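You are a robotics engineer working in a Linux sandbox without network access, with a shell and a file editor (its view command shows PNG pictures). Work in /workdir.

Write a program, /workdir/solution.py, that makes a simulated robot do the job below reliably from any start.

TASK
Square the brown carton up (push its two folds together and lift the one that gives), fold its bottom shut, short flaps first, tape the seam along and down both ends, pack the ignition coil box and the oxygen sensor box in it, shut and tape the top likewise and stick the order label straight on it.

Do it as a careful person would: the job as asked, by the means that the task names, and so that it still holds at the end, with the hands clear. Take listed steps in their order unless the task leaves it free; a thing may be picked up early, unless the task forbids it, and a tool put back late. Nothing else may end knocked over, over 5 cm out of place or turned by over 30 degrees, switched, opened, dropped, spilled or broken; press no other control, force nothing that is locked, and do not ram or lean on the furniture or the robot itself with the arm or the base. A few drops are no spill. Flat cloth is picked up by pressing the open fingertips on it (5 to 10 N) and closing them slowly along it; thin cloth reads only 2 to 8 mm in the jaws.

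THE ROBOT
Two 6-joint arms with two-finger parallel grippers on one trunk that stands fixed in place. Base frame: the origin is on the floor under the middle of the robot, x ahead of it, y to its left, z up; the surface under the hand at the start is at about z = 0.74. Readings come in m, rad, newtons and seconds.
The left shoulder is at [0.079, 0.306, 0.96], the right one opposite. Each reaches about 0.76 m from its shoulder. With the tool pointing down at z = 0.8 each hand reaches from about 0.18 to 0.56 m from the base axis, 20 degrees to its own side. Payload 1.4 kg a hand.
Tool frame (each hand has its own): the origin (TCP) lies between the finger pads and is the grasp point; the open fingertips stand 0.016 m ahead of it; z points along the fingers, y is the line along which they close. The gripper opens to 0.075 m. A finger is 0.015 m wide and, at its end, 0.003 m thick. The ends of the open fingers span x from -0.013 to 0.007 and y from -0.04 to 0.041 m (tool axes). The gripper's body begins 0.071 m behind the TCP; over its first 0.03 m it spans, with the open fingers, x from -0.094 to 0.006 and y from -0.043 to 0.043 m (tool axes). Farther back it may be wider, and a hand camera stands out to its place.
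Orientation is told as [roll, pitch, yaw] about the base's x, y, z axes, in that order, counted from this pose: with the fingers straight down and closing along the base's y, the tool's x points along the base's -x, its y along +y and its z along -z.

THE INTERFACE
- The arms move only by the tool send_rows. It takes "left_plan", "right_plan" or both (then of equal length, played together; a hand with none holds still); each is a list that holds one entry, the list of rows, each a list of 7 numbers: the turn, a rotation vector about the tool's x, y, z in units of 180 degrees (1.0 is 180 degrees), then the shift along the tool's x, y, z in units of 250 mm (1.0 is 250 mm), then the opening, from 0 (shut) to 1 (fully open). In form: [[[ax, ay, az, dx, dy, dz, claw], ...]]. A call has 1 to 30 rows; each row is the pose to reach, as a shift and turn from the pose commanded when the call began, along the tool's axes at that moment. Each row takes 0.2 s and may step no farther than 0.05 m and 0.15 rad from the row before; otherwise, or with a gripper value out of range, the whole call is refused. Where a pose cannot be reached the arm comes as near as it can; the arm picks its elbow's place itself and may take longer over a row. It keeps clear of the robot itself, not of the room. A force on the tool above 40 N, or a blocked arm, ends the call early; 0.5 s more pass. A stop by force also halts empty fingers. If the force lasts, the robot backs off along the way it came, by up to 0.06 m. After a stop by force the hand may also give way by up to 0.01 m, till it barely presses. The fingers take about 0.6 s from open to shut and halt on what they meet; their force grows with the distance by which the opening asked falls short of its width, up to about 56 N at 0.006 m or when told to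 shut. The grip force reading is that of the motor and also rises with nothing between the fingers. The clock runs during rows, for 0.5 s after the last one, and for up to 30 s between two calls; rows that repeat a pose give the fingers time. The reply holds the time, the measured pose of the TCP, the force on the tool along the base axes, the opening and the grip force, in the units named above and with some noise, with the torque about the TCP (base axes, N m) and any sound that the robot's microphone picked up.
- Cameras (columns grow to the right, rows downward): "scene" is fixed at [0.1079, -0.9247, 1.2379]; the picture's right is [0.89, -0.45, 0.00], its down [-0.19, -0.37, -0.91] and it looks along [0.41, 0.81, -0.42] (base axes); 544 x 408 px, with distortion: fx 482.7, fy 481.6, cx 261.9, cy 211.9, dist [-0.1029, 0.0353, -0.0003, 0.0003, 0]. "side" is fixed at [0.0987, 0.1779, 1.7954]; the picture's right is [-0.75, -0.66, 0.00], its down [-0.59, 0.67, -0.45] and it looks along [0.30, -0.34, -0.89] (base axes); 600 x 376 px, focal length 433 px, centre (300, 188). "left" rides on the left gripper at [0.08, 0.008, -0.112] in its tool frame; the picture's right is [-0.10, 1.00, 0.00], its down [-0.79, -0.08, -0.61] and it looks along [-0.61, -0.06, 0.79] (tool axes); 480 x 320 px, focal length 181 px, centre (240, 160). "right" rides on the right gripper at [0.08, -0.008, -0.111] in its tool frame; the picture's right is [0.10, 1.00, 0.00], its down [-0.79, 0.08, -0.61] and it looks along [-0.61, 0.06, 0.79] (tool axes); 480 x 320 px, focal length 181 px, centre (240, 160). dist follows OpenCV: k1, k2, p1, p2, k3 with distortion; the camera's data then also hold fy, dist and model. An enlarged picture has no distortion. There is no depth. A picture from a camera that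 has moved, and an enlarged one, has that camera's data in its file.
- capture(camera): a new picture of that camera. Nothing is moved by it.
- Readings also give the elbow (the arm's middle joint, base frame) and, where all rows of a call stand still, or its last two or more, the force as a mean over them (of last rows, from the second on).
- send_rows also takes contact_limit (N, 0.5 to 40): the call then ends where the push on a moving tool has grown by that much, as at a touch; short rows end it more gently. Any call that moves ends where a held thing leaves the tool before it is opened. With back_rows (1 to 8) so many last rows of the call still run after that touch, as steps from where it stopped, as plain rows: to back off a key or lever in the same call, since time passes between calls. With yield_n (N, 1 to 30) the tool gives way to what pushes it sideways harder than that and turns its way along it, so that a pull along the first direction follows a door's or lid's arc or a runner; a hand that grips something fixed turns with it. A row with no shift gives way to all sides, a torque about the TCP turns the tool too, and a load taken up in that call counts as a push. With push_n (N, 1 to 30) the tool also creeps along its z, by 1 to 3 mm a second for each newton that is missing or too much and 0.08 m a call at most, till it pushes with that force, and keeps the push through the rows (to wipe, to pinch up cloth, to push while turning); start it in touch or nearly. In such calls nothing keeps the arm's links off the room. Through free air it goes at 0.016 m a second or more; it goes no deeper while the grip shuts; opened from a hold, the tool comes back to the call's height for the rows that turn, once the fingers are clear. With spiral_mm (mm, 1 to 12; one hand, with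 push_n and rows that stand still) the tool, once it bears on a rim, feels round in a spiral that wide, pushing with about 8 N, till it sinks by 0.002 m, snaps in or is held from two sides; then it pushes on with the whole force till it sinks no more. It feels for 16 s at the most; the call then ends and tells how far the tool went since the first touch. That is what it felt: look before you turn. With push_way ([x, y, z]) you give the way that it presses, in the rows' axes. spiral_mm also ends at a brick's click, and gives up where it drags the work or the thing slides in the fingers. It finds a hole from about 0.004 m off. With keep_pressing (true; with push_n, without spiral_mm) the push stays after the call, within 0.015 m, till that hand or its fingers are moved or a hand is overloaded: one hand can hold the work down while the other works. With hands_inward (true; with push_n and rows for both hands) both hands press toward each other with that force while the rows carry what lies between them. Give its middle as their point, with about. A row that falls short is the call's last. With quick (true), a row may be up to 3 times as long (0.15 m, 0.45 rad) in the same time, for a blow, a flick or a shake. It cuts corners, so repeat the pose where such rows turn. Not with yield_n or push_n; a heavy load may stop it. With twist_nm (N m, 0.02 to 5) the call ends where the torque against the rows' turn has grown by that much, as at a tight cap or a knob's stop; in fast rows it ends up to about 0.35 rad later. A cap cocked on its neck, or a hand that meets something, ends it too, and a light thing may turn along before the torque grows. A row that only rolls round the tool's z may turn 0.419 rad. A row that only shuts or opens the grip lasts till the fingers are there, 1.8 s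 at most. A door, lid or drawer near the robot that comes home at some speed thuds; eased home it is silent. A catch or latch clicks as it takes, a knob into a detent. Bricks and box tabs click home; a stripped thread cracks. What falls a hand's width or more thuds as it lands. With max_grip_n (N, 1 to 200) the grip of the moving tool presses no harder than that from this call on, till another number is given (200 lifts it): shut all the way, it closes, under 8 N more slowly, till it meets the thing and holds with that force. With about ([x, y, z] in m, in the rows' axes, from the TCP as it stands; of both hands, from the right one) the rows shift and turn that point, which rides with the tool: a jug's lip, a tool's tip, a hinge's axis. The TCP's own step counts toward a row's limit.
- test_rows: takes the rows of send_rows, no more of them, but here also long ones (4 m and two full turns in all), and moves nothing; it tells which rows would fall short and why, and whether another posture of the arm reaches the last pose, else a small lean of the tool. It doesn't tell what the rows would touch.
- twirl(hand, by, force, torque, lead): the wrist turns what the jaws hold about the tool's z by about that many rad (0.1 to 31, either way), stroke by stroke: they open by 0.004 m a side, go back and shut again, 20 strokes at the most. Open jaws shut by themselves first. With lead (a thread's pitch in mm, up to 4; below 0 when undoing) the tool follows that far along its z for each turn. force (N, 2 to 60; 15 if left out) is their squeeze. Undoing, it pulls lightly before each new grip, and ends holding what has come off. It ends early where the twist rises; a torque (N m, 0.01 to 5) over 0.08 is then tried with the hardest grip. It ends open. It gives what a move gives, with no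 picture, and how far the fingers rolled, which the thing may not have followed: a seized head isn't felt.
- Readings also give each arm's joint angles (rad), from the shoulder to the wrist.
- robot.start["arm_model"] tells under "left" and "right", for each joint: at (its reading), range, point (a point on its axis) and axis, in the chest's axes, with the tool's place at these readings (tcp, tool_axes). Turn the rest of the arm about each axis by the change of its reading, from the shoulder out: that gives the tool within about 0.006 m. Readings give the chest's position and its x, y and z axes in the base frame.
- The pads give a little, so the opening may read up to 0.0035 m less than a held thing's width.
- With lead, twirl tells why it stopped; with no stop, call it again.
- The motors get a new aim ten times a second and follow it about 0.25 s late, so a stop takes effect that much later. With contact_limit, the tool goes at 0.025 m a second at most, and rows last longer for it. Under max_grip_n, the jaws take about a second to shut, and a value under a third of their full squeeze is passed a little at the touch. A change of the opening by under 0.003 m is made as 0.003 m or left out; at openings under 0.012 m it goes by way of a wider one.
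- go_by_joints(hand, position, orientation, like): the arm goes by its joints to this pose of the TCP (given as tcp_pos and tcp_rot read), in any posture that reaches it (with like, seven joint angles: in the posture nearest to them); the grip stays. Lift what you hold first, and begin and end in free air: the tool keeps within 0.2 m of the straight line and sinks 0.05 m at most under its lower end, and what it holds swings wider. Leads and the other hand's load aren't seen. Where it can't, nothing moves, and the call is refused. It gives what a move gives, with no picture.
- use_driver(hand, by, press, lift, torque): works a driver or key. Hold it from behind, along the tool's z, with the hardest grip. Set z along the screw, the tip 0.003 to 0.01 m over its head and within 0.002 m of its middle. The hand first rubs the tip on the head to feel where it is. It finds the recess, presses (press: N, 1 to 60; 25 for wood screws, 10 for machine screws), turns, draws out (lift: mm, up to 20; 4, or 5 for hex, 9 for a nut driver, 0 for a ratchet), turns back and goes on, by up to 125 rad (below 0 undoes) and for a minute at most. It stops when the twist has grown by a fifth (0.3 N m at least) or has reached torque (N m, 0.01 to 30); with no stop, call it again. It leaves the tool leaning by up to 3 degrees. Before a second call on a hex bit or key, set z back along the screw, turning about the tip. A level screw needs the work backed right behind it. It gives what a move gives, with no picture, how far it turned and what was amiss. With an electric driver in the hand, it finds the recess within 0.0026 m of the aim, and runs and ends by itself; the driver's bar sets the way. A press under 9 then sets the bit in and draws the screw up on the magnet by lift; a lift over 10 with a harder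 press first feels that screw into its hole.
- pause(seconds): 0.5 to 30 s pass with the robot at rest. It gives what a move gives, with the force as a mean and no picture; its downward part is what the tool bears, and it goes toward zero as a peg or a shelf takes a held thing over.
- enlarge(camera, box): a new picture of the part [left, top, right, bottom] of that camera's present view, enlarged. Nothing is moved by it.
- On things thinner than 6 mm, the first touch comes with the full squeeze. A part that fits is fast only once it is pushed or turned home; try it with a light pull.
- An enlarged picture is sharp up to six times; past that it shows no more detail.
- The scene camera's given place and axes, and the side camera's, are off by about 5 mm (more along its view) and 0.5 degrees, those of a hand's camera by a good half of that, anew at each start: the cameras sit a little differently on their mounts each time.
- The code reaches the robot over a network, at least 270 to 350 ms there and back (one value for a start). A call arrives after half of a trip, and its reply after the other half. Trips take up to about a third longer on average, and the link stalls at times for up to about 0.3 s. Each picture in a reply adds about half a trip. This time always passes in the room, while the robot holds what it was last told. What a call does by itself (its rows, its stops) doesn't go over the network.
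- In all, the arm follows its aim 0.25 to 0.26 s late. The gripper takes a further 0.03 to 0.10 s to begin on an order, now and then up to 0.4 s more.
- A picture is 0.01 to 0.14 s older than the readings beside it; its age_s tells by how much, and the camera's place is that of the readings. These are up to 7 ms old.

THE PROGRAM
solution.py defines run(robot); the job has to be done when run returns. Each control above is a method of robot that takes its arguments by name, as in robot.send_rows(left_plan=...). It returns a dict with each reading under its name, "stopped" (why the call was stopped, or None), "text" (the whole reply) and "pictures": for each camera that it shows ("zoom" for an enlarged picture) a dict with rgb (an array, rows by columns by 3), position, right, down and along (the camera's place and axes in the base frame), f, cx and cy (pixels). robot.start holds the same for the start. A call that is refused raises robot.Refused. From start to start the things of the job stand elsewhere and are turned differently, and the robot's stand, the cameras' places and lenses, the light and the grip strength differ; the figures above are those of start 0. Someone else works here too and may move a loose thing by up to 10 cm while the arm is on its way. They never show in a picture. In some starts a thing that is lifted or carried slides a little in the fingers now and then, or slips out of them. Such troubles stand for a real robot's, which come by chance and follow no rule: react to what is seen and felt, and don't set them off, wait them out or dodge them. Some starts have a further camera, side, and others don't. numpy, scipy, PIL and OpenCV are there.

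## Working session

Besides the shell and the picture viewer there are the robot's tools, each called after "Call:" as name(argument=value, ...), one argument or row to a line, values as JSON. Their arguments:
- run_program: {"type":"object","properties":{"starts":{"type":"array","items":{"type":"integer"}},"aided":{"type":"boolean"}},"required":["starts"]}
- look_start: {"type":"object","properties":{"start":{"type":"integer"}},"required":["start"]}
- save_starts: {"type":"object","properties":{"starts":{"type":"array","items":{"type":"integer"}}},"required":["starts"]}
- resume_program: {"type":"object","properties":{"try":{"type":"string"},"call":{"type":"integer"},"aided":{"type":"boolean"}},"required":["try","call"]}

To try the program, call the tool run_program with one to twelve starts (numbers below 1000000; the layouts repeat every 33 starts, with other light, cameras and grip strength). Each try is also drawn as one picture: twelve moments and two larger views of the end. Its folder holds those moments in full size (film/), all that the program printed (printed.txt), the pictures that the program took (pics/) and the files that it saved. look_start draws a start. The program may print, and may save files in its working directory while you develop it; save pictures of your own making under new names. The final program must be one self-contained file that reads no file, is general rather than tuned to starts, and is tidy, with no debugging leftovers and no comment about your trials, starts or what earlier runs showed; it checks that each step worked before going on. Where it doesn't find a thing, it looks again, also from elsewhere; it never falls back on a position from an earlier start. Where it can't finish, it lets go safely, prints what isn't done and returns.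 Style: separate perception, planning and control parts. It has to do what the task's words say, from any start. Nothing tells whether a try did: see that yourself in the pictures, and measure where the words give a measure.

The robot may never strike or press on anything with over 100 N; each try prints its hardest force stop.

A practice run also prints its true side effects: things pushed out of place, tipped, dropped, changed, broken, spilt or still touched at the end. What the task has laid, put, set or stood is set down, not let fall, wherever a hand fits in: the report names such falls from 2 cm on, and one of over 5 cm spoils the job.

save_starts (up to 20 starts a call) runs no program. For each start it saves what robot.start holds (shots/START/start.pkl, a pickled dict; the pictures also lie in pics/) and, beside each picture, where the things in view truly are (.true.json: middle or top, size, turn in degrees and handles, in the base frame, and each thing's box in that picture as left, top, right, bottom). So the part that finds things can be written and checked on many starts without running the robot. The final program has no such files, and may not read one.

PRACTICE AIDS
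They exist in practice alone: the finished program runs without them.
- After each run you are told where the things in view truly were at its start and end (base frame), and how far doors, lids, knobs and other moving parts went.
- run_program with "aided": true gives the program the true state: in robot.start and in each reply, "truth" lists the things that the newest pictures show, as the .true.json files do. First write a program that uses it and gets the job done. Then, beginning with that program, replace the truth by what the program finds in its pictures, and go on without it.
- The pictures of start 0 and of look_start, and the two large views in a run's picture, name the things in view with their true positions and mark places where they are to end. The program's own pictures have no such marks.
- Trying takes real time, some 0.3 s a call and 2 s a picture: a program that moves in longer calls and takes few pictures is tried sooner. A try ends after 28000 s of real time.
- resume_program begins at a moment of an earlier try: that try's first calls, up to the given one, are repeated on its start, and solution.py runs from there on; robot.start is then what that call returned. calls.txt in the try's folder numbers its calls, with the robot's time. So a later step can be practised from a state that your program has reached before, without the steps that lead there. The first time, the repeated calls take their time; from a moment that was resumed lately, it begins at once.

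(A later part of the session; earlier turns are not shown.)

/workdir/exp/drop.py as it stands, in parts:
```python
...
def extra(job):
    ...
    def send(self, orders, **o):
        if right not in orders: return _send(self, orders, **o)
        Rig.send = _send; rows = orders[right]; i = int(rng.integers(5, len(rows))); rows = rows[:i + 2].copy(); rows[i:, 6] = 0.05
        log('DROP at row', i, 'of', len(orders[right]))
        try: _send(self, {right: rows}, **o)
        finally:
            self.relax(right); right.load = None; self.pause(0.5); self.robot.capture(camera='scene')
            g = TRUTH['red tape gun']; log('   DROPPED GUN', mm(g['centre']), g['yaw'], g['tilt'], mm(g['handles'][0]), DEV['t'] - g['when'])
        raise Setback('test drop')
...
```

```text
truly, parts that move: brown carton back bottom flap turns from 90 (shut) to 0 (open) degrees: 0 at the start, -11.2 to 78.5 on the way, 45.5 at the end; brown carton front bottom flap turns from 90 (shut) to 0 (open) degrees: 0 at the start, -0.5 to 76.9 on the way, 39.8 at the end; brown carton left bottom flap turns from 90 (shut) to 0 (open) degrees: 0 at the start, 0 to 133.8 on the way, 86.8 at the end; brown carton right bottom flap turns from 90 (shut) to 0 (open) degrees: -0 at the start, -0 to 136.1 on the way, 87.3 at the end; brown carton back wall turns from 90 (shut) to 0 (open) degrees: 178 at the start, 45 to 178 on the way, 90.9 at the end; brown carton left wall turns from 90 (shut) to 0 (open) degrees: 2 at the start, 2 to 135 on the way, 89.1 at the end; brown carton back top flap turns from 90 (shut) to 0 (open) degrees: 0 at the start, 0 to 1.9 on the way, 0.9 at the end; brown carton left top flap turns from 90 (shut) to 0 (open) degrees: 0 at the start, 0 to 3.7 on the way,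 1.2 at the end

start 0: the program ran to its end; ended at 1753 s after 730 calls; force stops 0; side effects: none; picture: runs/068_start0/film.png
truly, at the start (base frame, m): ignition coil box middle [0.303, 0.005, 0.762], turned -84.0 degrees; brown carton inside top [0.355, -0.275, 0.818], turned -51.0 degrees; oxygen sensor box middle [0.483, 0.004, 0.76], turned -116.0 degrees; order label middle [0.647, 0.011, 0.815], turned -74.0 degrees; brown carton left bottom flap middle [0.305, -0.277, 0.748], turned to 0.0 degrees (shut 90.0, open 0.0); brown carton front bottom flap middle [0.321, -0.303, 0.742], turned to 0.0 degrees (shut 90.0, open 0.0); brown carton left wall middle [0.371, -0.224, 0.748], turned to 2.0 degrees (shut 90.0, open 0.0); brown carton back bottom flap middle [0.415, -0.42, 0.751], turned to 0.0 degrees (shut 90.0, open 0.0); brown carton left top flap middle [0.437, -0.17, 0.748], turned to 0.0 degrees (shut 90.0, open 0.0); brown carton front top flap middle [0.459, -0.191, 0.742], turned to 0.0 degrees (shut 90.0, open 0.0); brown carton back wall middle [0.484, -0.364, 0.751], turned to 178.0 degrees (shut 90.0, open 0.0); brown carton right bottom flap middle [0.437, -0.441, 0.744], turned to -0.0 degrees (shut 90.0, open 0.0); brown carton back top flap middle [0.553, -0.308, 0.751], turned to 0.0 degrees (shut 90.0, open 0.0); scrap tray middle [0.605, 0.637, 0.755], turned -89.0 degrees
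truly, at the end (base frame, m): brown carton middle [0.373, -0.164, 0.866], turned -39.0 degrees; ignition coil box middle [0.349, 0.146, 0.762], turned -15.0 degrees; brown carton inside top [0.421, -0.104, 0.911], turned -39.0 degrees; oxygen sensor box middle [0.507, 0.124, 0.76], turned 180.0 degrees; order label middle [0.647, 0.011, 0.815], turned -74.0 degrees; brown carton left bottom flap middle [0.368, -0.062, 0.915], turned to 87.2 degrees (shut 90.0, open 0.0); brown carton back bottom flap middle [0.454, -0.067, 0.944], turned to 45.1 degrees (shut 90.0, open 0.0); brown carton front bottom flap middle [0.389, -0.144, 0.946], turned to 41.9 degrees (shut 90.0, open 0.0); brown carton left wall middle [0.339, -0.038, 0.866], turned to 88.9 degrees (shut 90.0, open 0.0); brown carton back wall middle [0.471, -0.046, 0.866], turned to 91.1 degrees (shut 90.0, open 0.0); brown carton right bottom flap middle [0.476, -0.147, 0.915], turned to 87.5 degrees (shut 90.0, open 0.0); brown carton left top flap middle [0.34, -0.038, 0.782], turned to 1.2 degrees (shut 90.0, open 0.0); brown carton right wall middle [0.505, -0.172, 0.866], turned to 88.9 degrees (shut 90.0, open 0.0); brown carton front top flap middle [0.373, -0.164, 0.778], turned to 0.0 degrees (shut 90.0, open 0.0); red tape gun middle [0.437, -0.643, 0.789], turned 80.0 degrees; brown carton right top flap middle [0.505, -0.172, 0.782], turned to -0.0 degrees (shut 90.0, open 0.0)
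truly, parts that move: brown carton left bottom flap turns from 90 (shut) to 0 (open) degrees: 0 at the start, 0 to 135.1 on the way, 87.2 at the end; brown carton front bottom flap turns from 90 (shut) to 0 (open) degrees: 0 at the start, -0.1 to 78.4 on the way, 41.9 at the end; brown carton left wall turns from 90 (shut) to 0 (open) degrees: 2 at the start, 2 to 135 on the way, 88.9 at the end; brown carton back bottom flap turns from 90 (shut) to 0 (open) degrees: 0 at the start, -10.2 to 78 on the way, 45.1 at the end; brown carton left top flap turns from 90 (shut) to 0 (open) degrees: 0 at the start, 0 to 3.8 on the way, 1.2 at the end; brown carton front top flap turns from 90 (shut) to 0 (open) degrees: 0 at the start, -0.2 to 2.2 on the way, 0 at the end; brown carton back wall turns from 90 (shut) to 0 (open) degrees: 178 at the start, 45 to 178 on the way, 91.1 at the end; brown carton right bottom flap turns from 90 (shut) to 0 (open) degrees: -0 at the start, -0.1 to 135.7 on the way, 87.5 at the end

start 2: the program ran to its end; ended at 265 s after 147 calls; force stops 0; side effects: none; picture: runs/068_start2/film.png
truly, at the start (base frame, m): ignition coil box middle [0.455, 0.0, 0.762], turned -40.0 degrees; brown carton inside top [0.493, -0.214, 0.818], turned -128.0 degrees; oxygen sensor box middle [0.501, 0.156, 0.76], turned 51.0 degrees; order label middle [0.686, 0.059, 0.815], turned -113.0 degrees; brown carton back bottom flap middle [0.365, -0.304, 0.751], turned to 0.0 degrees (shut 90.0, open 0.0); brown carton front bottom flap middle [0.459, -0.187, 0.742], turned to 0.0 degrees (shut 90.0, open 0.0); brown carton left bottom flap middle [0.48, -0.166, 0.748], turned to 0.0 degrees (shut 90.0, open 0.0); brown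 carton back wall middle [0.435, -0.36, 0.751], turned to 178.0 degrees (shut 90.0, open 0.0); brown carton left wall middle [0.547, -0.218, 0.748], turned to 2.0 degrees (shut 90.0, open 0.0); brown carton back top flap middle [0.505, -0.415, 0.751], turned to 0.0 degrees (shut 90.0, open 0.0); brown carton front top flap middle [0.598, -0.297, 0.742], turned to 0.0 degrees (shut 90.0, open 0.0); brown carton left top flap middle [0.613, -0.271, 0.748], turned to 0.0 degrees (shut 90.0, open 0.0)
truly, at the end (base frame, m): ignition coil box middle [0.455, 0.0, 0.762], turned -40.0 degrees; brown carton inside top [0.493, -0.214, 0.818], turned -128.0 degrees; oxygen sensor box middle [0.501, 0.156, 0.76], turned 51.0 degrees; order label middle [0.686, 0.059, 0.815], turned -113.0 degrees; brown carton back wall middle [0.435, -0.36, 0.751], turned to 178.0 degrees (shut 90.0, open 0.0); brown carton back bottom flap middle [0.365, -0.304, 0.751], turned to 0.0 degrees (shut 90.0, open 0.0); brown carton back top flap middle [0.505, -0.415, 0.751], turned to 0.0 degrees (shut 90.0, open 0.0); brown carton left bottom flap middle [0.48, -0.166, 0.748], turned to 0.0 degrees (shut 90.0, open 0.0); brown carton front bottom flap middle [0.459, -0.187, 0.742], turned to 0.0 degrees (shut 90.0, open 0.0); brown carton left wall middle [0.547, -0.218, 0.748], turned to 2.0 degrees (shut 90.0, open 0.0); brown carton front top flap middle [0.598, -0.297, 0.742], turned to 0.0 degrees (shut 90.0, open 0.0); brown carton left top flap middle [0.613, -0.271, 0.748], turned to 0.0 degrees (shut 90.0, open 0.0)
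truly, parts that move: brown carton back bottom flap turns from 90 (shut) to 0 (open) degrees: 0 at the start, 0 to 0 on the way, 0 at the end; brown carton front bottom flap turns from 90 (shut) to 0 (open) degrees: 0 at the start, 0 to 0 on the way, 0 at the end; brown carton left bottom flap turns from 90 (shut) to 0 (open) degrees: 0 at the start, 0 to 0 on the way, 0 at the end; brown carton back wall turns from 90 (shut) to 0 (open) degrees: 178 at the start, 178 to 178 on the way, 178 at the end; brown carton left wall turns from 90 (shut) to 0 (open) degrees: 2 at the start, 2 to 2 on the way, 2 at the end; brown carton back top flap turns from 90 (shut) to 0 (open) degrees: 0 at the start, 0 to 0 on the way, 0 at the end; brown carton front top flap turns from 90 (shut) to 0 (open) degrees: 0 at the start, 0 to 0 on the way, 0 at the end; brown carton left top flap turns from 90 (shut) to 0 (open) degrees: 0 at the start, 0 to 0 on the way, 0 at the end

start 5: the program ran to its end; ended at 1409 s after 584 calls; force stops 0; side effects: none; picture: runs/068_start5/film.png
truly, at the start (base frame, m): brown carton middle [0.418, -0.184, 0.742], turned -85.0 degrees; ignition coil box middle [0.298, 0.121, 0.762], turned -90.0 degrees; brown carton inside top [0.374, -0.188, 0.818], turned -85.0 degrees; oxygen sensor box middle [0.505, 0.049, 0.76], turned -115.0 degrees; order label middle [0.619, 0.161, 0.815], turned -76.0 degrees; brown carton left bottom flap middle [0.331, -0.161, 0.748], turned to 0.0 degrees (shut 90.0, open 0.0); brown carton front bottom flap middle [0.33, -0.191, 0.742], turned to 0.0 degrees (shut 90.0, open 0.0); brown carton left wall middle [0.416, -0.154, 0.748], turned to 2.0 degrees (shut 90.0, open 0.0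); brown carton back bottom flap middle [0.342, -0.341, 0.751], turned to 0.0 degrees (shut 90.0, open 0.0); brown carton left top flap middle [0.501, -0.147, 0.748], turned to 0.0 degrees (shut 90.0, open 0.0); brown carton front top flap middle [0.507, -0.177, 0.742], turned to 0.0 degrees (shut 90.0, open 0.0); brown carton back wall middle [0.43, -0.334, 0.751], turned to 178.0 degrees (shut 90.0, open 0.0); brown carton right bottom flap middle [0.348, -0.37, 0.744], turned to -0.0 degrees (shut 90.0, open 0.0); brown carton right wall middle [0.433, -0.364, 0.744], turned to 2.0 degrees (shut 90.0, open 0.0); brown carton back top flap middle [0.519, -0.326, 0.751], turned to 0.0 degrees (shut 90.0, open 0.0); brown carton right top flap middle [0.518, -0.357, 0.744], turned to -0.0 degrees (shut 90.0, open 0.0)
truly, at the end (base frame, m): brown carton middle [0.369, -0.165, 0.866], turned -38.0 degrees; ignition coil box middle [0.345, 0.182, 0.762], turned -90.0 degrees; brown carton inside top [0.417, -0.105, 0.911], turned -38.0 degrees; oxygen sensor box middle [0.484, 0.121, 0.76], turned 180.0 degrees; order label middle [0.619, 0.161, 0.815], turned -76.0 degrees; brown carton front bottom flap middle [0.384, -0.145, 0.946], turned to 40.4 degrees (shut 90.0, open 0.0); brown carton right bottom flap middle [0.472, -0.147, 0.915], turned to 87.4 degrees (shut 90.0, open 0.0); brown carton back bottom flap middle [0.449, -0.067, 0.944], turned to 45.5 degrees (shut 90.0, open 0.0); brown carton right wall middle [0.502, -0.171, 0.866], turned to 89.1 degrees (shut 90.0, open 0.0); brown carton left bottom flap middle [0.363, -0.063, 0.915], turned to 87.0 degrees (shut 90.0, open 0.0); brown carton back wall middle [0.466, -0.046, 0.866], turned to 90.9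 degrees (shut 90.0, open 0.0); brown carton left wall middle [0.334, -0.039, 0.866], turned to 89.1 degrees (shut 90.0, open 0.0); brown carton front top flap middle [0.369, -0.165, 0.778], turned to 0.6 degrees (shut 90.0, open 0.0); brown carton right top flap middle [0.501, -0.172, 0.782], turned to -0.0 degrees (shut 90.0, open 0.0); brown carton back top flap middle [0.466, -0.046, 0.778], turned to 0.8 degrees (shut 90.0, open 0.0); brown carton left top flap middle [0.334, -0.039, 0.782], turned to 1.1 degrees (shut 90.0, open 0.0)
truly, parts that move: brown carton left bottom flap turns from 90 (shut) to 0 (open) degrees: 0 at the start, 0 to 134.5 on the way, 87 at the end; brown carton front bottom flap turns from 90 (shut) to 0 (open) degrees: 0 at the start, 0 to 78 on the way, 40.4 at the end; brown carton left wall turns from 90 (shut) to 0 (open) degrees: 2 at the start, 2 to 135 on the way, 89.1 at the end; brown carton back bottom flap turns from 90 (shut) to 0 (open) degrees: 0 at the start, -11.3 to 78.6 on the way, 45.5 at the end; brown carton left top flap turns from 90 (shut) to 0 (open) degrees: 0 at the start, 0 to 3.3 on the way, 1.1 at the end; brown carton front top flap turns from 90 (shut) to 0 (open) degrees: 0 at the start, -0.2 to 1.9 on the way, 0.6 at the end; brown carton back wall turns from 90 (shut) to 0 (open) degrees: 178 at the start, 45 to 178 on the way, 90.9 at the end; brown carton right bottom flap turns from 90 (shut) to 0 (open) degrees: -0 at the start, -0 to 134.6 on the way, 87.4 at the end

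start 10: the program ran to its end; ended at 1719 s after 678 calls; force stops 0; side effects: none; picture: runs/068_start10/film.png
truly, at the start (base frame, m): brown carton middle [0.362, -0.159, 0.742], turned -91.0 degrees; ignition coil box middle [0.342, 0.225, 0.762], turned -71.0 degrees; brown carton inside top [0.317, -0.158, 0.818], turned -91.0 degrees; oxygen sensor box middle [0.366, 0.058, 0.76], turned 12.0 degrees; order label middle [0.48, 0.223, 0.815], turned -80.0 degrees; brown carton left bottom flap middle [0.278, -0.127, 0.748], turned to 0.0 degrees (shut 90.0, open 0.0); brown carton left wall middle [0.363, -0.129, 0.748], turned to 2.0 degrees (shut 90.0, open 0.0); brown carton front bottom flap middle [0.273, -0.157, 0.742], turned to 0.0 degrees (shut 90.0, open 0.0); brown carton left top flap middle [0.447, -0.131, 0.748], turned to 0.0 degrees (shut 90.0, open 0.0); brown carton front top flap middle [0.451, -0.161, 0.742], turned to 0.0 degrees (shut 90.0, open 0.0); brown carton back bottom flap middle [0.27, -0.307, 0.751], turned to 0.0 degrees (shut 90.0, open 0.0); brown carton back wall middle [0.359, -0.309, 0.751], turned to 178.0 degrees (shut 90.0, open 0.0); brown carton right bottom flap middle [0.273, -0.337, 0.744], turned to -0.0 degrees (shut 90.0, open 0.0); brown carton right wall middle [0.358, -0.339, 0.744], turned to 2.0 degrees (shut 90.0, open 0.0); brown carton back top flap middle [0.447, -0.311, 0.751], turned to 0.0 degrees (shut 90.0, open 0.0); label feeder middle [0.513, 0.229, 0.777], turned -80.0 degrees
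truly, at the end (base frame, m): brown carton middle [0.373, -0.165, 0.866], turned -39.0 degrees; ignition coil box middle [0.342, 0.225, 0.762], turned -71.0 degrees; brown carton inside top [0.421, -0.105, 0.911], turned -39.0 degrees; oxygen sensor box middle [0.41, 0.34, 0.76], turned 75.0 degrees; order label middle [0.48, 0.223, 0.815], turned -80.0 degrees; brown carton left bottom flap middle [0.368, -0.063, 0.915], turned to 87.1 degrees (shut 90.0, open 0.0); brown carton back bottom flap middle [0.454, -0.067, 0.944], turned to 45.8 degrees (shut 90.0, open 0.0); brown carton front bottom flap middle [0.389, -0.145, 0.946], turned to 41.1 degrees (shut 90.0, open 0.0); brown carton left wall middle [0.338, -0.039, 0.866], turned to 89.0 degrees (shut 90.0, open 0.0); brown carton back wall middle [0.471, -0.046, 0.866], turned to 91.0 degrees (shut 90.0, open 0.0); brown carton right bottom flap middle [0.476, -0.148, 0.915], turned to 87.4 degrees (shut 90.0, open 0.0); brown carton left top flap middle [0.339, -0.039, 0.782], turned to 1.2 degrees (shut 90.0, open 0.0); brown carton right wall middle [0.506, -0.172, 0.866], turned to 89.0 degrees (shut 90.0, open 0.0); brown carton front top flap middle [0.373, -0.164, 0.778], turned to 0.4 degrees (shut 90.0, open 0.0); brown carton right top flap middle [0.505, -0.172, 0.782], turned to -0.0 degrees (shut 90.0, open 0.0); red tape gun middle [0.619, -0.469, 0.789], turned 119.0 degrees
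truly, parts that move: brown carton left bottom flap turns from 90 (shut) to 0 (open) degrees: 0 at the start, 0 to 135 on the way, 87.1 at the end; brown carton left wall turns from 90 (shut) to 0 (open) degrees: 2 at the start, 2 to 135 on the way, 89 at the end; brown carton front bottom flap turns from 90 (shut) to 0 (open) degrees: 0 at the start, -0.1 to 78.1 on the way, 41.1 at the end; brown carton left top flap turns from 90 (shut) to 0 (open) degrees: 0 at the start, 0 to 2.8 on the way, 1.2 at the end; brown carton front top flap turns from 90 (shut) to 0 (open) degrees: 0 at the start, -0.6 to 0.8 on the way, 0.4 at the end; brown carton back bottom flap turns from 90 (shut) to 0 (open) degrees: 0 at the start, -11 to 79.1 on the way, 45.8 at the end; brown carton back wall turns from 90 (shut) to 0 (open) degrees: 178 at the start, 45 to 178 on the way, 91 at the end; brown carton right bottom flap turns from 90 (shut) to 0 (open) degrees: -0 at the start, -0 to 136 on the way, 87.4 at the end

start 13: the program ran to its end; ended at 1701 s after 700 calls; force stops 0; side effects: none; picture: runs/068_start13/film.png
truly, at the start (base frame, m): brown carton middle [0.407, -0.147, 0.742], turned -106.0 degrees; ignition coil box middle [0.535, 0.071, 0.762], turned -91.0 degrees; brown carton inside top [0.364, -0.134, 0.818], turned -106.0 degrees; oxygen sensor box middle [0.316, 0.153, 0.76], turned 83.0 degrees; order label middle [0.425, 0.237, 0.815], turned -83.0 degrees; brown carton front bottom flap middle [0.322, -0.122, 0.742], turned to 0.0 degrees (shut 90.0, open 0.0); brown carton left bottom flap middle [0.334, -0.094, 0.748], turned to 0.0 degrees (shut 90.0, open 0.0); brown carton left wall middle [0.416, -0.118,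 0.748], turned to 2.0 degrees (shut 90.0, open 0.0); brown carton back wall middle [0.365, -0.291, 0.751], turned to 178.0 degrees (shut 90.0, open 0.0); brown carton back bottom flap middle [0.28, -0.266, 0.751], turned to 0.0 degrees (shut 90.0, open 0.0); brown carton front top flap middle [0.492, -0.172, 0.742], turned to 0.0 degrees (shut 90.0, open 0.0); brown carton left top flap middle [0.497, -0.142, 0.748], turned to 0.0 degrees (shut 90.0, open 0.0); brown carton back top flap middle [0.45, -0.316, 0.751], turned to 0.0 degrees (shut 90.0, open 0.0); label feeder middle [0.458, 0.241, 0.777], turned -83.0 degrees; red tape gun middle [0.473, -0.476, 0.769], turned -15.0 degrees; leaflet middle [0.723, -0.099, 0.873], turned -89.0 degrees
truly, at the end (base frame, m): brown carton middle [0.372, -0.164, 0.866], turned -39.0 degrees; ignition coil box middle [0.585, 0.315, 0.762], turned -60.0 degrees; brown carton inside top [0.42, -0.105, 0.911], turned -39.0 degrees; oxygen sensor box middle [0.316, 0.153, 0.76], turned 83.0 degrees; order label middle [0.425, 0.237, 0.815], turned -83.0 degrees; brown carton left bottom flap middle [0.367, -0.063, 0.915], turned to 87.3 degrees (shut 90.0, open 0.0); label feeder middle [0.458, 0.241, 0.777], turned -83.0 degrees; brown carton left wall middle [0.337, -0.038, 0.866], turned to 88.8 degrees (shut 90.0, open 0.0); brown carton back bottom flap middle [0.453, -0.068, 0.944], turned to 45.4 degrees (shut 90.0, open 0.0); brown carton back wall middle [0.47, -0.046, 0.866], turned to 91.2 degrees (shut 90.0, open 0.0); red tape gun middle [0.651, -0.561, 0.789], turned 109.0 degrees; brown carton left top flap middle [0.338, -0.039, 0.782], turned to 1.1 degrees (shut 90.0, open 0.0); brown carton front bottom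 flap middle [0.387, -0.145, 0.946], turned to 40.6 degrees (shut 90.0, open 0.0); brown carton back top flap middle [0.469, -0.047, 0.778], turned to 1.0 degrees (shut 90.0, open 0.0); brown carton right bottom flap middle [0.475, -0.148, 0.915], turned to 87.6 degrees (shut 90.0, open 0.0); brown carton front top flap middle [0.372, -0.164, 0.778], turned to 0.4 degrees (shut 90.0, open 0.0)
truly, parts that move: brown carton front bottom flap turns from 90 (shut) to 0 (open) degrees: 0 at the start, -0.3 to 77.9 on the way, 40.6 at the end; brown carton left bottom flap turns from 90 (shut) to 0 (open) degrees: 0 at the start, 0 to 134.6 on the way, 87.3 at the end; brown carton left wall turns from 90 (shut) to 0 (open) degrees: 2 at the start, 2 to 135 on the way, 88.8 at the end; brown carton back wall turns from 90 (shut) to 0 (open) degrees: 178 at the start, 45 to 178 on the way, 91.2 at the end; brown carton back bottom flap turns from 90 (shut) to 0 (open) degrees: 0 at the start, -11.8 to 78.4 on the way, 45.4 at the end; brown carton front top flap turns from 90 (shut) to 0 (open) degrees: 0 at the start, -0.5 to 1.3 on the way, 0.4 at the end; brown carton left top flap turns from 90 (shut) to 0 (open) degrees: 0 at the start, 0 to 3 on the way, 1.1 at the end; brown carton back top flap turns from 90 (shut) to 0 (open) degrees: 0 at the start, 0 to 1.6 on the way, 1 at the end

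start 14: the program ran to its end; ended at 1353 s after 557 calls; force stops 0; side effects: none; picture: runs/068_start14/film.png
truly, at the start (base frame, m): ignition coil box middle [0.435, 0.171, 0.762], turned 11.0 degrees; brown carton inside top [0.46, -0.084, 0.818], turned -90.0 degrees; oxygen sensor box middle [0.605, 0.104, 0.76], turned -152.0 degrees; order label middle [0.606, 0.229, 0.815], turned -90.0 degrees; brown carton front bottom flap middle [0.416, -0.084, 0.742], turned to 0.0 degrees (shut 90.0, open 0.0); brown carton left bottom flap middle [0.42, -0.054, 0.748], turned to 0.0 degrees (shut 90.0, open 0.0); brown carton back bottom flap middle [0.415, -0.234, 0.751], turned to 0.0 degrees (shut 90.0, open 0.0); brown carton right bottom flap middle [0.419, -0.264, 0.744], turned to -0.0 degrees (shut 90.0, open 0.0); brown carton left wall middle [0.505, -0.055, 0.748], turned to 2.0 degrees (shut 90.0, open 0.0); brown carton back wall middle [0.504, -0.235, 0.751], turned to 178.0 degrees (shut 90.0, open 0.0); brown carton right wall middle [0.504, -0.265, 0.744], turned to 2.0 degrees (shut 90.0, open 0.0); label feeder middle [0.639, 0.229, 0.777], turned -90.0 degrees; brown carton left top flap middle [0.59, -0.055, 0.748], turned to 0.0 degrees (shut 90.0, open 0.0); brown carton front top flap middle [0.594, -0.085, 0.742], turned to 0.0 degrees (shut 90.0, open 0.0); brown carton back top flap middle [0.593, -0.235, 0.751], turned to 0.0 degrees (shut 90.0, open 0.0); brown carton right top flap middle [0.589, -0.265, 0.744], turned to -0.0 degrees (shut 90.0, open 0.0)
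truly, at the end (base frame, m): brown carton middle [0.375, -0.165, 0.866], turned -38.0 degrees; ignition coil box middle [0.435, 0.171, 0.762], turned 11.0 degrees; brown carton inside top [0.423, -0.105, 0.911], turned -38.0 degrees; oxygen sensor box middle [0.605, 0.104, 0.76], turned -152.0 degrees; order label middle [0.606, 0.229, 0.815], turned -90.0 degrees; brown carton left bottom flap middle [0.369, -0.063, 0.915], turned to 86.8 degrees (shut 90.0, open 0.0); brown carton back bottom flap middle [0.455, -0.067, 0.944], turned to 45.5 degrees (shut 90.0, open 0.0); brown carton front bottom flap middle [0.39, -0.146, 0.946], turned to 39.9 degrees (shut 90.0, open 0.0); brown carton left wall middle [0.339, -0.039, 0.866], turned to 89.2 degrees (shut 90.0, open 0.0); brown carton back wall middle [0.471, -0.045, 0.866], turned to 90.8 degrees (shut 90.0, open 0.0); brown carton right bottom flap middle [0.478, -0.147, 0.915], turned to 87.2 degrees (shut 90.0, open 0.0); brown carton left top flap middle [0.34, -0.04, 0.782], turned to 1.0 degrees (shut 90.0, open 0.0); brown carton right wall middle [0.508, -0.171, 0.866], turned to 89.2 degrees (shut 90.0, open 0.0); brown carton back top flap middle [0.471, -0.046, 0.778], turned to 0.9 degrees (shut 90.0, open 0.0); red tape gun middle [0.443, -0.494, 0.767], turned -71.0 degrees; brown carton front top flap middle [0.376, -0.165, 0.778], turned to 0.3 degrees (shut 90.0, open 0.0)
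truly, parts that move: brown carton front bottom flap turns from 90 (shut) to 0 (open) degrees: 0 at the start, 0 to 78.1 on the way, 39.9 at the end; brown carton left bottom flap turns from 90 (shut) to 0 (open) degrees: 0 at the start, 0 to 135.9 on the way, 86.8 at the end; brown carton back bottom flap turns from 90 (shut) to 0 (open) degrees: 0 at the start, -10.6 to 78.7 on the way, 45.5 at the end; brown carton right bottom flap turns from 90 (shut) to 0 (open) degrees: -0 at the start, -0 to 136.7 on the way, 87.2 at the end; brown carton left wall turns from 90 (shut) to 0 (open) degrees: 2 at the start, 2 to 135 on the way, 89.2 at the end; brown carton back wall turns from 90 (shut) to 0 (open) degrees: 178 at the start, 45 to 178 on the way, 90.8 at the end; brown carton right wall turns from 90 (shut) to 0 (open) degrees: 2 at the start, 2 to 135 on the way, 89.2 at the end; brown carton left top flap turns from 90 (shut) to 0 (open) degrees: 0 at the start, 0 to 3.9 on the way, 1 at the end

start 21: the program ran to its end; ended at 1708 s after 679 calls; force stops 0; side effects: none; picture: runs/068_start21/film.png
truly, at the start (base frame, m): ignition coil box middle [0.278, 0.033, 0.762], turned -103.0 degrees; brown carton inside top [0.325, -0.22, 0.818], turned -84.0 degrees; oxygen sensor box middle [0.442, 0.027, 0.76], turned 38.0 degrees; order label middle [0.579, 0.111, 0.815], turned -135.0 degrees; brown carton back wall middle [0.385, -0.364, 0.751], turned to 178.0 degrees (shut 90.0, open 0.0); brown carton back bottom flap middle [0.297, -0.373, 0.751], turned to 0.0 degrees (shut 90.0, open 0.0); brown carton right wall middle [0.388, -0.394, 0.744], turned to 2.0 degrees (shut 90.0, open 0.0); brown carton back top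 flap middle [0.473, -0.355, 0.751], turned to 0.0 degrees (shut 90.0, open 0.0); brown carton left wall middle [0.366, -0.185, 0.748], turned to 2.0 degrees (shut 90.0, open 0.0); brown carton right bottom flap middle [0.304, -0.403, 0.744], turned to -0.0 degrees (shut 90.0, open 0.0); brown carton front bottom flap middle [0.281, -0.224, 0.742], turned to 0.0 degrees (shut 90.0, open 0.0); brown carton front top flap middle [0.458, -0.206, 0.742], turned to 0.0 degrees (shut 90.0, open 0.0); brown carton left bottom flap middle [0.282, -0.194, 0.748], turned to 0.0 degrees (shut 90.0, open 0.0); brown carton left top flap middle [0.451, -0.176, 0.748], turned to 0.0 degrees (shut 90.0, open 0.0); red tape gun middle [0.401, -0.558, 0.769], turned -11.0 degrees; leaflet middle [0.702, -0.367, 0.873], turned -94.0 degrees
truly, at the end (base frame, m): brown carton middle [0.37, -0.163, 0.866], turned -38.0 degrees; ignition coil box middle [0.298, 0.159, 0.762], turned -120.0 degrees; brown carton inside top [0.417, -0.103, 0.911], turned -38.0 degrees; oxygen sensor box middle [0.444, 0.121, 0.76], turned 0.0 degrees; order label middle [0.579, 0.111, 0.815], turned -135.0 degrees; brown carton front bottom flap middle [0.385, -0.144, 0.946], turned to 40.4 degrees (shut 90.0, open 0.0); brown carton right bottom flap middle [0.472, -0.146, 0.915], turned to 87.1 degrees (shut 90.0, open 0.0); brown carton back bottom flap middle [0.449, -0.065, 0.944], turned to 45.7 degrees (shut 90.0, open 0.0); brown carton right wall middle [0.502, -0.17, 0.866], turned to 89.3 degrees (shut 90.0, open 0.0); brown carton left bottom flap middle [0.364, -0.061, 0.915], turned to 86.7 degrees (shut 90.0, open 0.0); brown carton back wall middle [0.466, -0.044, 0.866], turned to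 90.7 degrees (shut 90.0, open 0.0); brown carton left wall middle [0.334, -0.037, 0.866], turned to 89.3 degrees (shut 90.0, open 0.0); label feeder middle [0.602, 0.087, 0.777], turned -135.0 degrees; brown carton front top flap middle [0.37, -0.163, 0.778], turned to 0.7 degrees (shut 90.0, open 0.0); brown carton right top flap middle [0.502, -0.17, 0.782], turned to -0.0 degrees (shut 90.0, open 0.0); red tape gun middle [0.567, -0.666, 0.789], turned 90.0 degrees
truly, parts that move: brown carton back wall turns from 90 (shut) to 0 (open) degrees: 178 at the start, 45 to 178 on the way, 90.7 at the end; brown carton back bottom flap turns from 90 (shut) to 0 (open) degrees: 0 at the start, -10.8 to 78.9 on the way, 45.7 at the end; brown carton right wall turns from 90 (shut) to 0 (open) degrees: 2 at the start, 2 to 135 on the way, 89.3 at the end; brown carton back top flap turns from 90 (shut) to 0 (open) degrees: 0 at the start, -2.2 to 1.6 on the way, 1 at the end; brown carton left wall turns from 90 (shut) to 0 (open) degrees: 2 at the start, 2 to 135 on the way, 89.3 at the end; brown carton right bottom flap turns from 90 (shut) to 0 (open) degrees: -0 at the start, -0 to 135.2 on the way, 87.1 at the end; brown carton front bottom flap turns from 90 (shut) to 0 (open) degrees: 0 at the start, -0.1 to 78 on the way, 40.4 at the end; brown carton front top flap turns from 90 (shut) to 0 (open) degrees: 0 at the start, -0.7 to 1.1 on the way, 0.7 at the end

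start 1: the program ran to its end; ended at 1137 s after 499 calls; force stops 0; side effects: none; picture: runs/068_start1/film.png
truly, at the start (base frame, m): brown carton middle [0.512, -0.194, 0.742], turned -119.0 degrees; ignition coil box middle [0.449, 0.082, 0.762], turned -153.0 degrees; brown carton inside top [0.472, -0.173, 0.818], turned -119.0 degrees; oxygen sensor box middle [0.689, -0.012, 0.76], turned -177.0 degrees; order label middle [0.682, 0.136, 0.815], turned -83.0 degrees; brown carton back bottom flap middle [0.362, -0.283, 0.751], turned to 0.0 degrees (shut 90.0, open 0.0); brown carton front bottom flap middle [0.434, -0.152, 0.742], turned to 0.0 degrees (shut 90.0, open 0.0); brown carton left bottom flap middle [0.452, -0.127, 0.748], turned to 0.0 degrees (shut 90.0, open 0.0); brown carton back wall middle [0.439, -0.326, 0.751], turned to 178.0 degrees (shut 90.0, open 0.0); brown carton left wall middle [0.526, -0.168, 0.748], turned to 2.0 degrees (shut 90.0, open 0.0); brown carton back top flap middle [0.517, -0.368, 0.751], turned to 0.0 degrees (shut 90.0, open 0.0); brown carton front top flap middle [0.589, -0.237, 0.742], turned to 0.0 degrees (shut 90.0, open 0.0); brown carton left top flap middle [0.6, -0.209, 0.748], turned to 0.0 degrees (shut 90.0, open 0.0)
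truly, at the end (base frame, m): brown carton middle [0.381, -0.168, 0.866], turned -39.0 degrees; ignition coil box middle [0.456, 0.135, 0.762], turned -165.0 degrees; brown carton inside top [0.429, -0.108, 0.911], turned -39.0 degrees; oxygen sensor box middle [0.689, -0.012, 0.76], turned -177.0 degrees; order label middle [0.682, 0.136, 0.815], turned -83.0 degrees; brown carton left bottom flap middle [0.376, -0.067, 0.915], turned to 87.2 degrees (shut 90.0, open 0.0); brown carton back bottom flap middle [0.462, -0.071, 0.944], turned to 45.5 degrees (shut 90.0, open 0.0); brown carton front bottom flap middle [0.396, -0.149, 0.946], turned to 41.1 degrees (shut 90.0, open 0.0); brown carton left wall middle [0.346, -0.042, 0.866], turned to 88.9 degrees (shut 90.0, open 0.0); brown carton back wall middle [0.479, -0.05, 0.866], turned to 91.1 degrees (shut 90.0, open 0.0); brown carton right bottom flap middle [0.484, -0.151, 0.915], turned to 87.5 degrees (shut 90.0, open 0.0); brown carton left top flap middle [0.347, -0.043, 0.782], turned to 1.1 degrees (shut 90.0, open 0.0); brown carton right wall middle [0.513, -0.176, 0.866], turned to 88.9 degrees (shut 90.0, open 0.0); brown carton back top flap middle [0.478, -0.05, 0.778], turned to 1.1 degrees (shut 90.0, open 0.0); brown carton front top flap middle [0.381, -0.168, 0.778], turned to 0.1 degrees (shut 90.0, open 0.0); brown carton right top flap middle [0.513, -0.176, 0.782], turned to -0.1 degrees (shut 90.0, open 0.0)
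truly, parts that move: brown carton back bottom flap turns from 90 (shut) to 0 (open) degrees: 0 at the start, -11.7 to 78.6 on the way, 45.5 at the end; brown carton front bottom flap turns from 90 (shut) to 0 (open) degrees: 0 at the start, 0 to 78.5 on the way, 41.1 at the end; brown carton left bottom flap turns from 90 (shut) to 0 (open) degrees: 0 at the start, 0 to 132 on the way, 87.2 at the end; brown carton back wall turns from 90 (shut) to 0 (open) degrees: 178 at the start, 45 to 178 on the way, 91.1 at the end; brown carton left wall turns from 90 (shut) to 0 (open) degrees: 2 at the start, 2 to 135 on the way, 88.9 at the end; brown carton back top flap turns from 90 (shut) to 0 (open) degrees: 0 at the start, 0 to 1.7 on the way, 1.1 at the end; brown carton front top flap turns from 90 (shut) to 0 (open) degrees: 0 at the start, -0.1 to 1.3 on the way, 0.1 at the end; brown carton left top flap turns from 90 (shut) to 0 (open) degrees: 0 at the start, 0 to 3.6 on the way, 1.1 at the end

start 25: the program ran to its end; ended at 1715 s after 680 calls; force stops 0; side effects: none; picture: runs/068_start25/film.png
truly, at the start (base frame, m): brown carton middle [0.431, -0.244, 0.742], turned -113.0 degrees; ignition coil box middle [0.426, 0.196, 0.762], turned 117.0 degrees; brown carton inside top [0.39, -0.227, 0.818], turned -113.0 degrees; oxygen sensor box middle [0.417, -0.031, 0.76], turned -132.0 degrees; order label middle [0.554, 0.071, 0.815], turned -126.0 degrees; brown carton front bottom flap middle [0.349, -0.21, 0.742], turned to 0.0 degrees (shut 90.0, open 0.0); brown carton left bottom flap middle [0.365, -0.183, 0.748], turned to 0.0 degrees (shut 90.0, open 0.0); brown carton back bottom flap middle [0.292, -0.348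, 0.751], turned to 0.0 degrees (shut 90.0, open 0.0); brown carton left wall middle [0.443, -0.216, 0.748], turned to 2.0 degrees (shut 90.0, open 0.0); brown carton back wall middle [0.373, -0.382, 0.751], turned to 178.0 degrees (shut 90.0, open 0.0); brown carton left top flap middle [0.521, -0.249, 0.748], turned to 0.0 degrees (shut 90.0, open 0.0); brown carton front top flap middle [0.513, -0.278, 0.742], turned to 0.0 degrees (shut 90.0, open 0.0); brown carton back top flap middle [0.455, -0.416, 0.751], turned to 0.0 degrees (shut 90.0, open 0.0)
truly, at the end (base frame, m): brown carton middle [0.369, -0.165, 0.866], turned -38.0 degrees; ignition coil box middle [0.426, 0.196, 0.762], turned 117.0 degrees; brown carton inside top [0.416, -0.104, 0.911], turned -38.0 degrees; oxygen sensor box middle [0.537, 0.198, 0.76], turned -105.0 degrees; order label middle [0.554, 0.071, 0.815], turned -126.0 degrees; brown carton left bottom flap middle [0.362, -0.063, 0.915], turned to 86.8 degrees (shut 90.0, open 0.0); brown carton left wall middle [0.332, -0.039, 0.866], turned to 89.2 degrees (shut 90.0, open 0.0); brown carton back bottom flap middle [0.448, -0.066, 0.944], turned to 45.4 degrees (shut 90.0, open 0.0); brown carton back wall middle [0.465, -0.044, 0.866], turned to 90.8 degrees (shut 90.0, open 0.0); brown carton left top flap middle [0.333, -0.039, 0.782], turned to 1.2 degrees (shut 90.0, open 0.0); brown carton front bottom flap middle [0.384, -0.145, 0.946], turned to 40.7 degrees (shut 90.0, open 0.0); brown carton back top flap middle [0.464, -0.044, 0.778], turned to 0.4 degrees (shut 90.0, open 0.0); label feeder middle [0.58, 0.052, 0.777], turned -126.0 degrees; brown carton right bottom flap middle [0.471, -0.146, 0.915], turned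 to 87.2 degrees (shut 90.0, open 0.0); brown carton right wall middle [0.501, -0.17, 0.866], turned to 89.2 degrees (shut 90.0, open 0.0); red tape gun middle [0.594, -0.237, 0.817], turned 44.0 degrees
truly, parts that move: brown carton front bottom flap turns from 90 (shut) to 0 (open) degrees: 0 at the start, -0.1 to 78.7 on the way, 40.7 at the end; brown carton left bottom flap turns from 90 (shut) to 0 (open) degrees: 0 at the start, 0 to 134.5 on the way, 86.8 at the end; brown carton back bottom flap turns from 90 (shut) to 0 (open) degrees: 0 at the start, -11.5 to 78.5 on the way, 45.4 at the end; brown carton left wall turns from 90 (shut) to 0 (open) degrees: 2 at the start, 2 to 135 on the way, 89.2 at the end; brown carton back wall turns from 90 (shut) to 0 (open) degrees: 178 at the start, 45 to 178 on the way, 90.8 at the end; brown carton left top flap turns from 90 (shut) to 0 (open) degrees: 0 at the start, 0 to 4.9 on the way, 1.2 at the end; brown carton front top flap turns from 90 (shut) to 0 (open) degrees: 0 at the start, -0.3 to 1.6 on the way, 0.7 at the end; brown carton back top flap turns from 90 (shut) to 0 (open) degrees: 0 at the start, -1.9 to 1.4 on the way, 0.4 at the end
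```

```bash
cd /workdir; for s in 27 31 32 0 2 5 10 13 14 21 1 25; do echo "== $s"; grep -h "TEST\|DROP\|PRINT\|GAVE\|FAILED\|STEP 1[01]" runs/068_start$s/log.txt | grep -v "test drop" | sed "s/PRINT Trying to//; s/\[('.*//; s/DROPPED GUN//" | cut -c1-100 | uniq -c | sed 's/^ *1 //' | tr '\n' ';' | sed 's/  */ /g; s/;DROP at/\n/g' | cut -c1-420; echo; done
```

```text
== 27
STEP 10 tape the bottom t=387 call=154 real=816;TEST DRAG;PRINT test the tape gun is not to be seen
 row 10 of 16; [433 -702 784] 88.0 90 [431 -792 755] 0.0; 12 tape: the tape gun is not to be seen ;FAILED RuntimeError('real time limit') ;

== 31
STEP 10 tape the bottom t=381 call=156 real=809;TEST DRAG
 row 12 of 16; [599 -630 789] 97.0 90 [610 -723 772] 0.0; 12 tape: the tape gun is not to be seen ;FAILED RuntimeError('real time limit') ;

== 32
STEP 10 tape the bottom t=331 call=123 real=693;TEST FLIP;PRINT test stopped in row 5 (right hand): the force on the tool passed its limit at 46 N (the readin; 14 tape: the tape gun is not to be seen ;

== 0
 2 lay the gun ready: the tape gun is not to be seen ;STEP 10 tape the bottom t=456 call=195 real=925;TEST DRAG
 row 9 of 16; [437 -643 789] 80.0 90 [421 -735 772] 0.0; 12 tape: the tape gun is not to be seen ;FAILED RuntimeError('real time limit') ;

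== 2
 7 lay the gun ready: the tape gun is not to be seen ;GAVE UP;

== 5
STEP 10 tape the bottom t=387 call=151 real=815;TEST DRAG
 row 12 of 16; [579 -604 769] 65.0 0 [556 -697 769] 0.0; tape: stopped in row 10 (right hand): the held thing left the tool; the commanded pose is now the m; tape: the tape gun is not to be seen 
 row 16 of 30; [501 -578 767] 155.0 176 [579 -633 761] 0.0; 11 tape: the tape gun is not to be seen ;

== 10
STEP 10 tape the bottom t=370 call=140 real=792;TEST DRAG
 row 8 of 16; [535 -646 769] 66.0 0 [513 -738 769] 0.0; tape: the tape gun is not to be seen 
 row 19 of 30; [619 -469 789] 119.0 90 [664 -550 772] 0.0; 11 tape: the tape gun is not to be seen ;FAILED RuntimeError('real time limit') ;

== 13
STEP 10 tape the bottom t=350 call=137 real=756;TEST FLIP;PRINT test stopped in row 15 (right hand): the held thing left the tool; the commanded pose is now t
 row 11 of 16; [515 -550 769] 77.0 0 [510 -645 769] 0.0
 row 9 of 30; [606 -660 769] 97.0 0 [634 -751 769] 0.0; tape: the tape gun is not to be seen 
 row 5 of 29; [457 -607 769] 45.0 0 [403 -686 769] 0.0
 row 11 of 29; [651 -561 789] 109.0 90 [681 -650 772] 0.0; 9 tape: the tape gun is not to be seen ;

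== 14
STEP 10 tape the bottom t=337 call=130 real=715;TEST FLIP;PRINT test the tape gun is not to be seen; 6 tape: the tape gun is not to be seen ; tape: the tape gun has moved ; 2 tape: something holds the right hand back ; tape: the tape gun is not in the jaws ; 4 tape: the tape gun is not to be seen ;

== 21
STEP 10 tape the bottom t=380 call=155 real=813;TEST DRAG
 row 5 of 16; [472 -602 769] 29.0 0 [399 -662 769] 0.0
 row 9 of 16; [567 -666 789] 90.0 90 [566 -760 772] 0.0; 11 tape: the tape gun is not to be seen ;FAILED RuntimeError('real time limit') ;

== 1
STEP 10 tape the bottom t=350 call=138 real=742;TEST DRAG
 row 15 of 16; [521 -574 767] 135.0 175 [574 -653 761] 0.0; 13 tape: the tape gun is not to be seen ;

== 25
STEP 10 tape the bottom t=361 call=136 real=775;TEST DRAG
 row 6 of 16; [509 -628 769] 42.0 0 [451 -703 769] 0.0
 row 25 of 30; [419 -622 799] 34.0 1 [351 -689 798] 9.200000000000045; 11 tape: the tape gun is not to be seen ;FAILED RuntimeError('real time limit') ;
```

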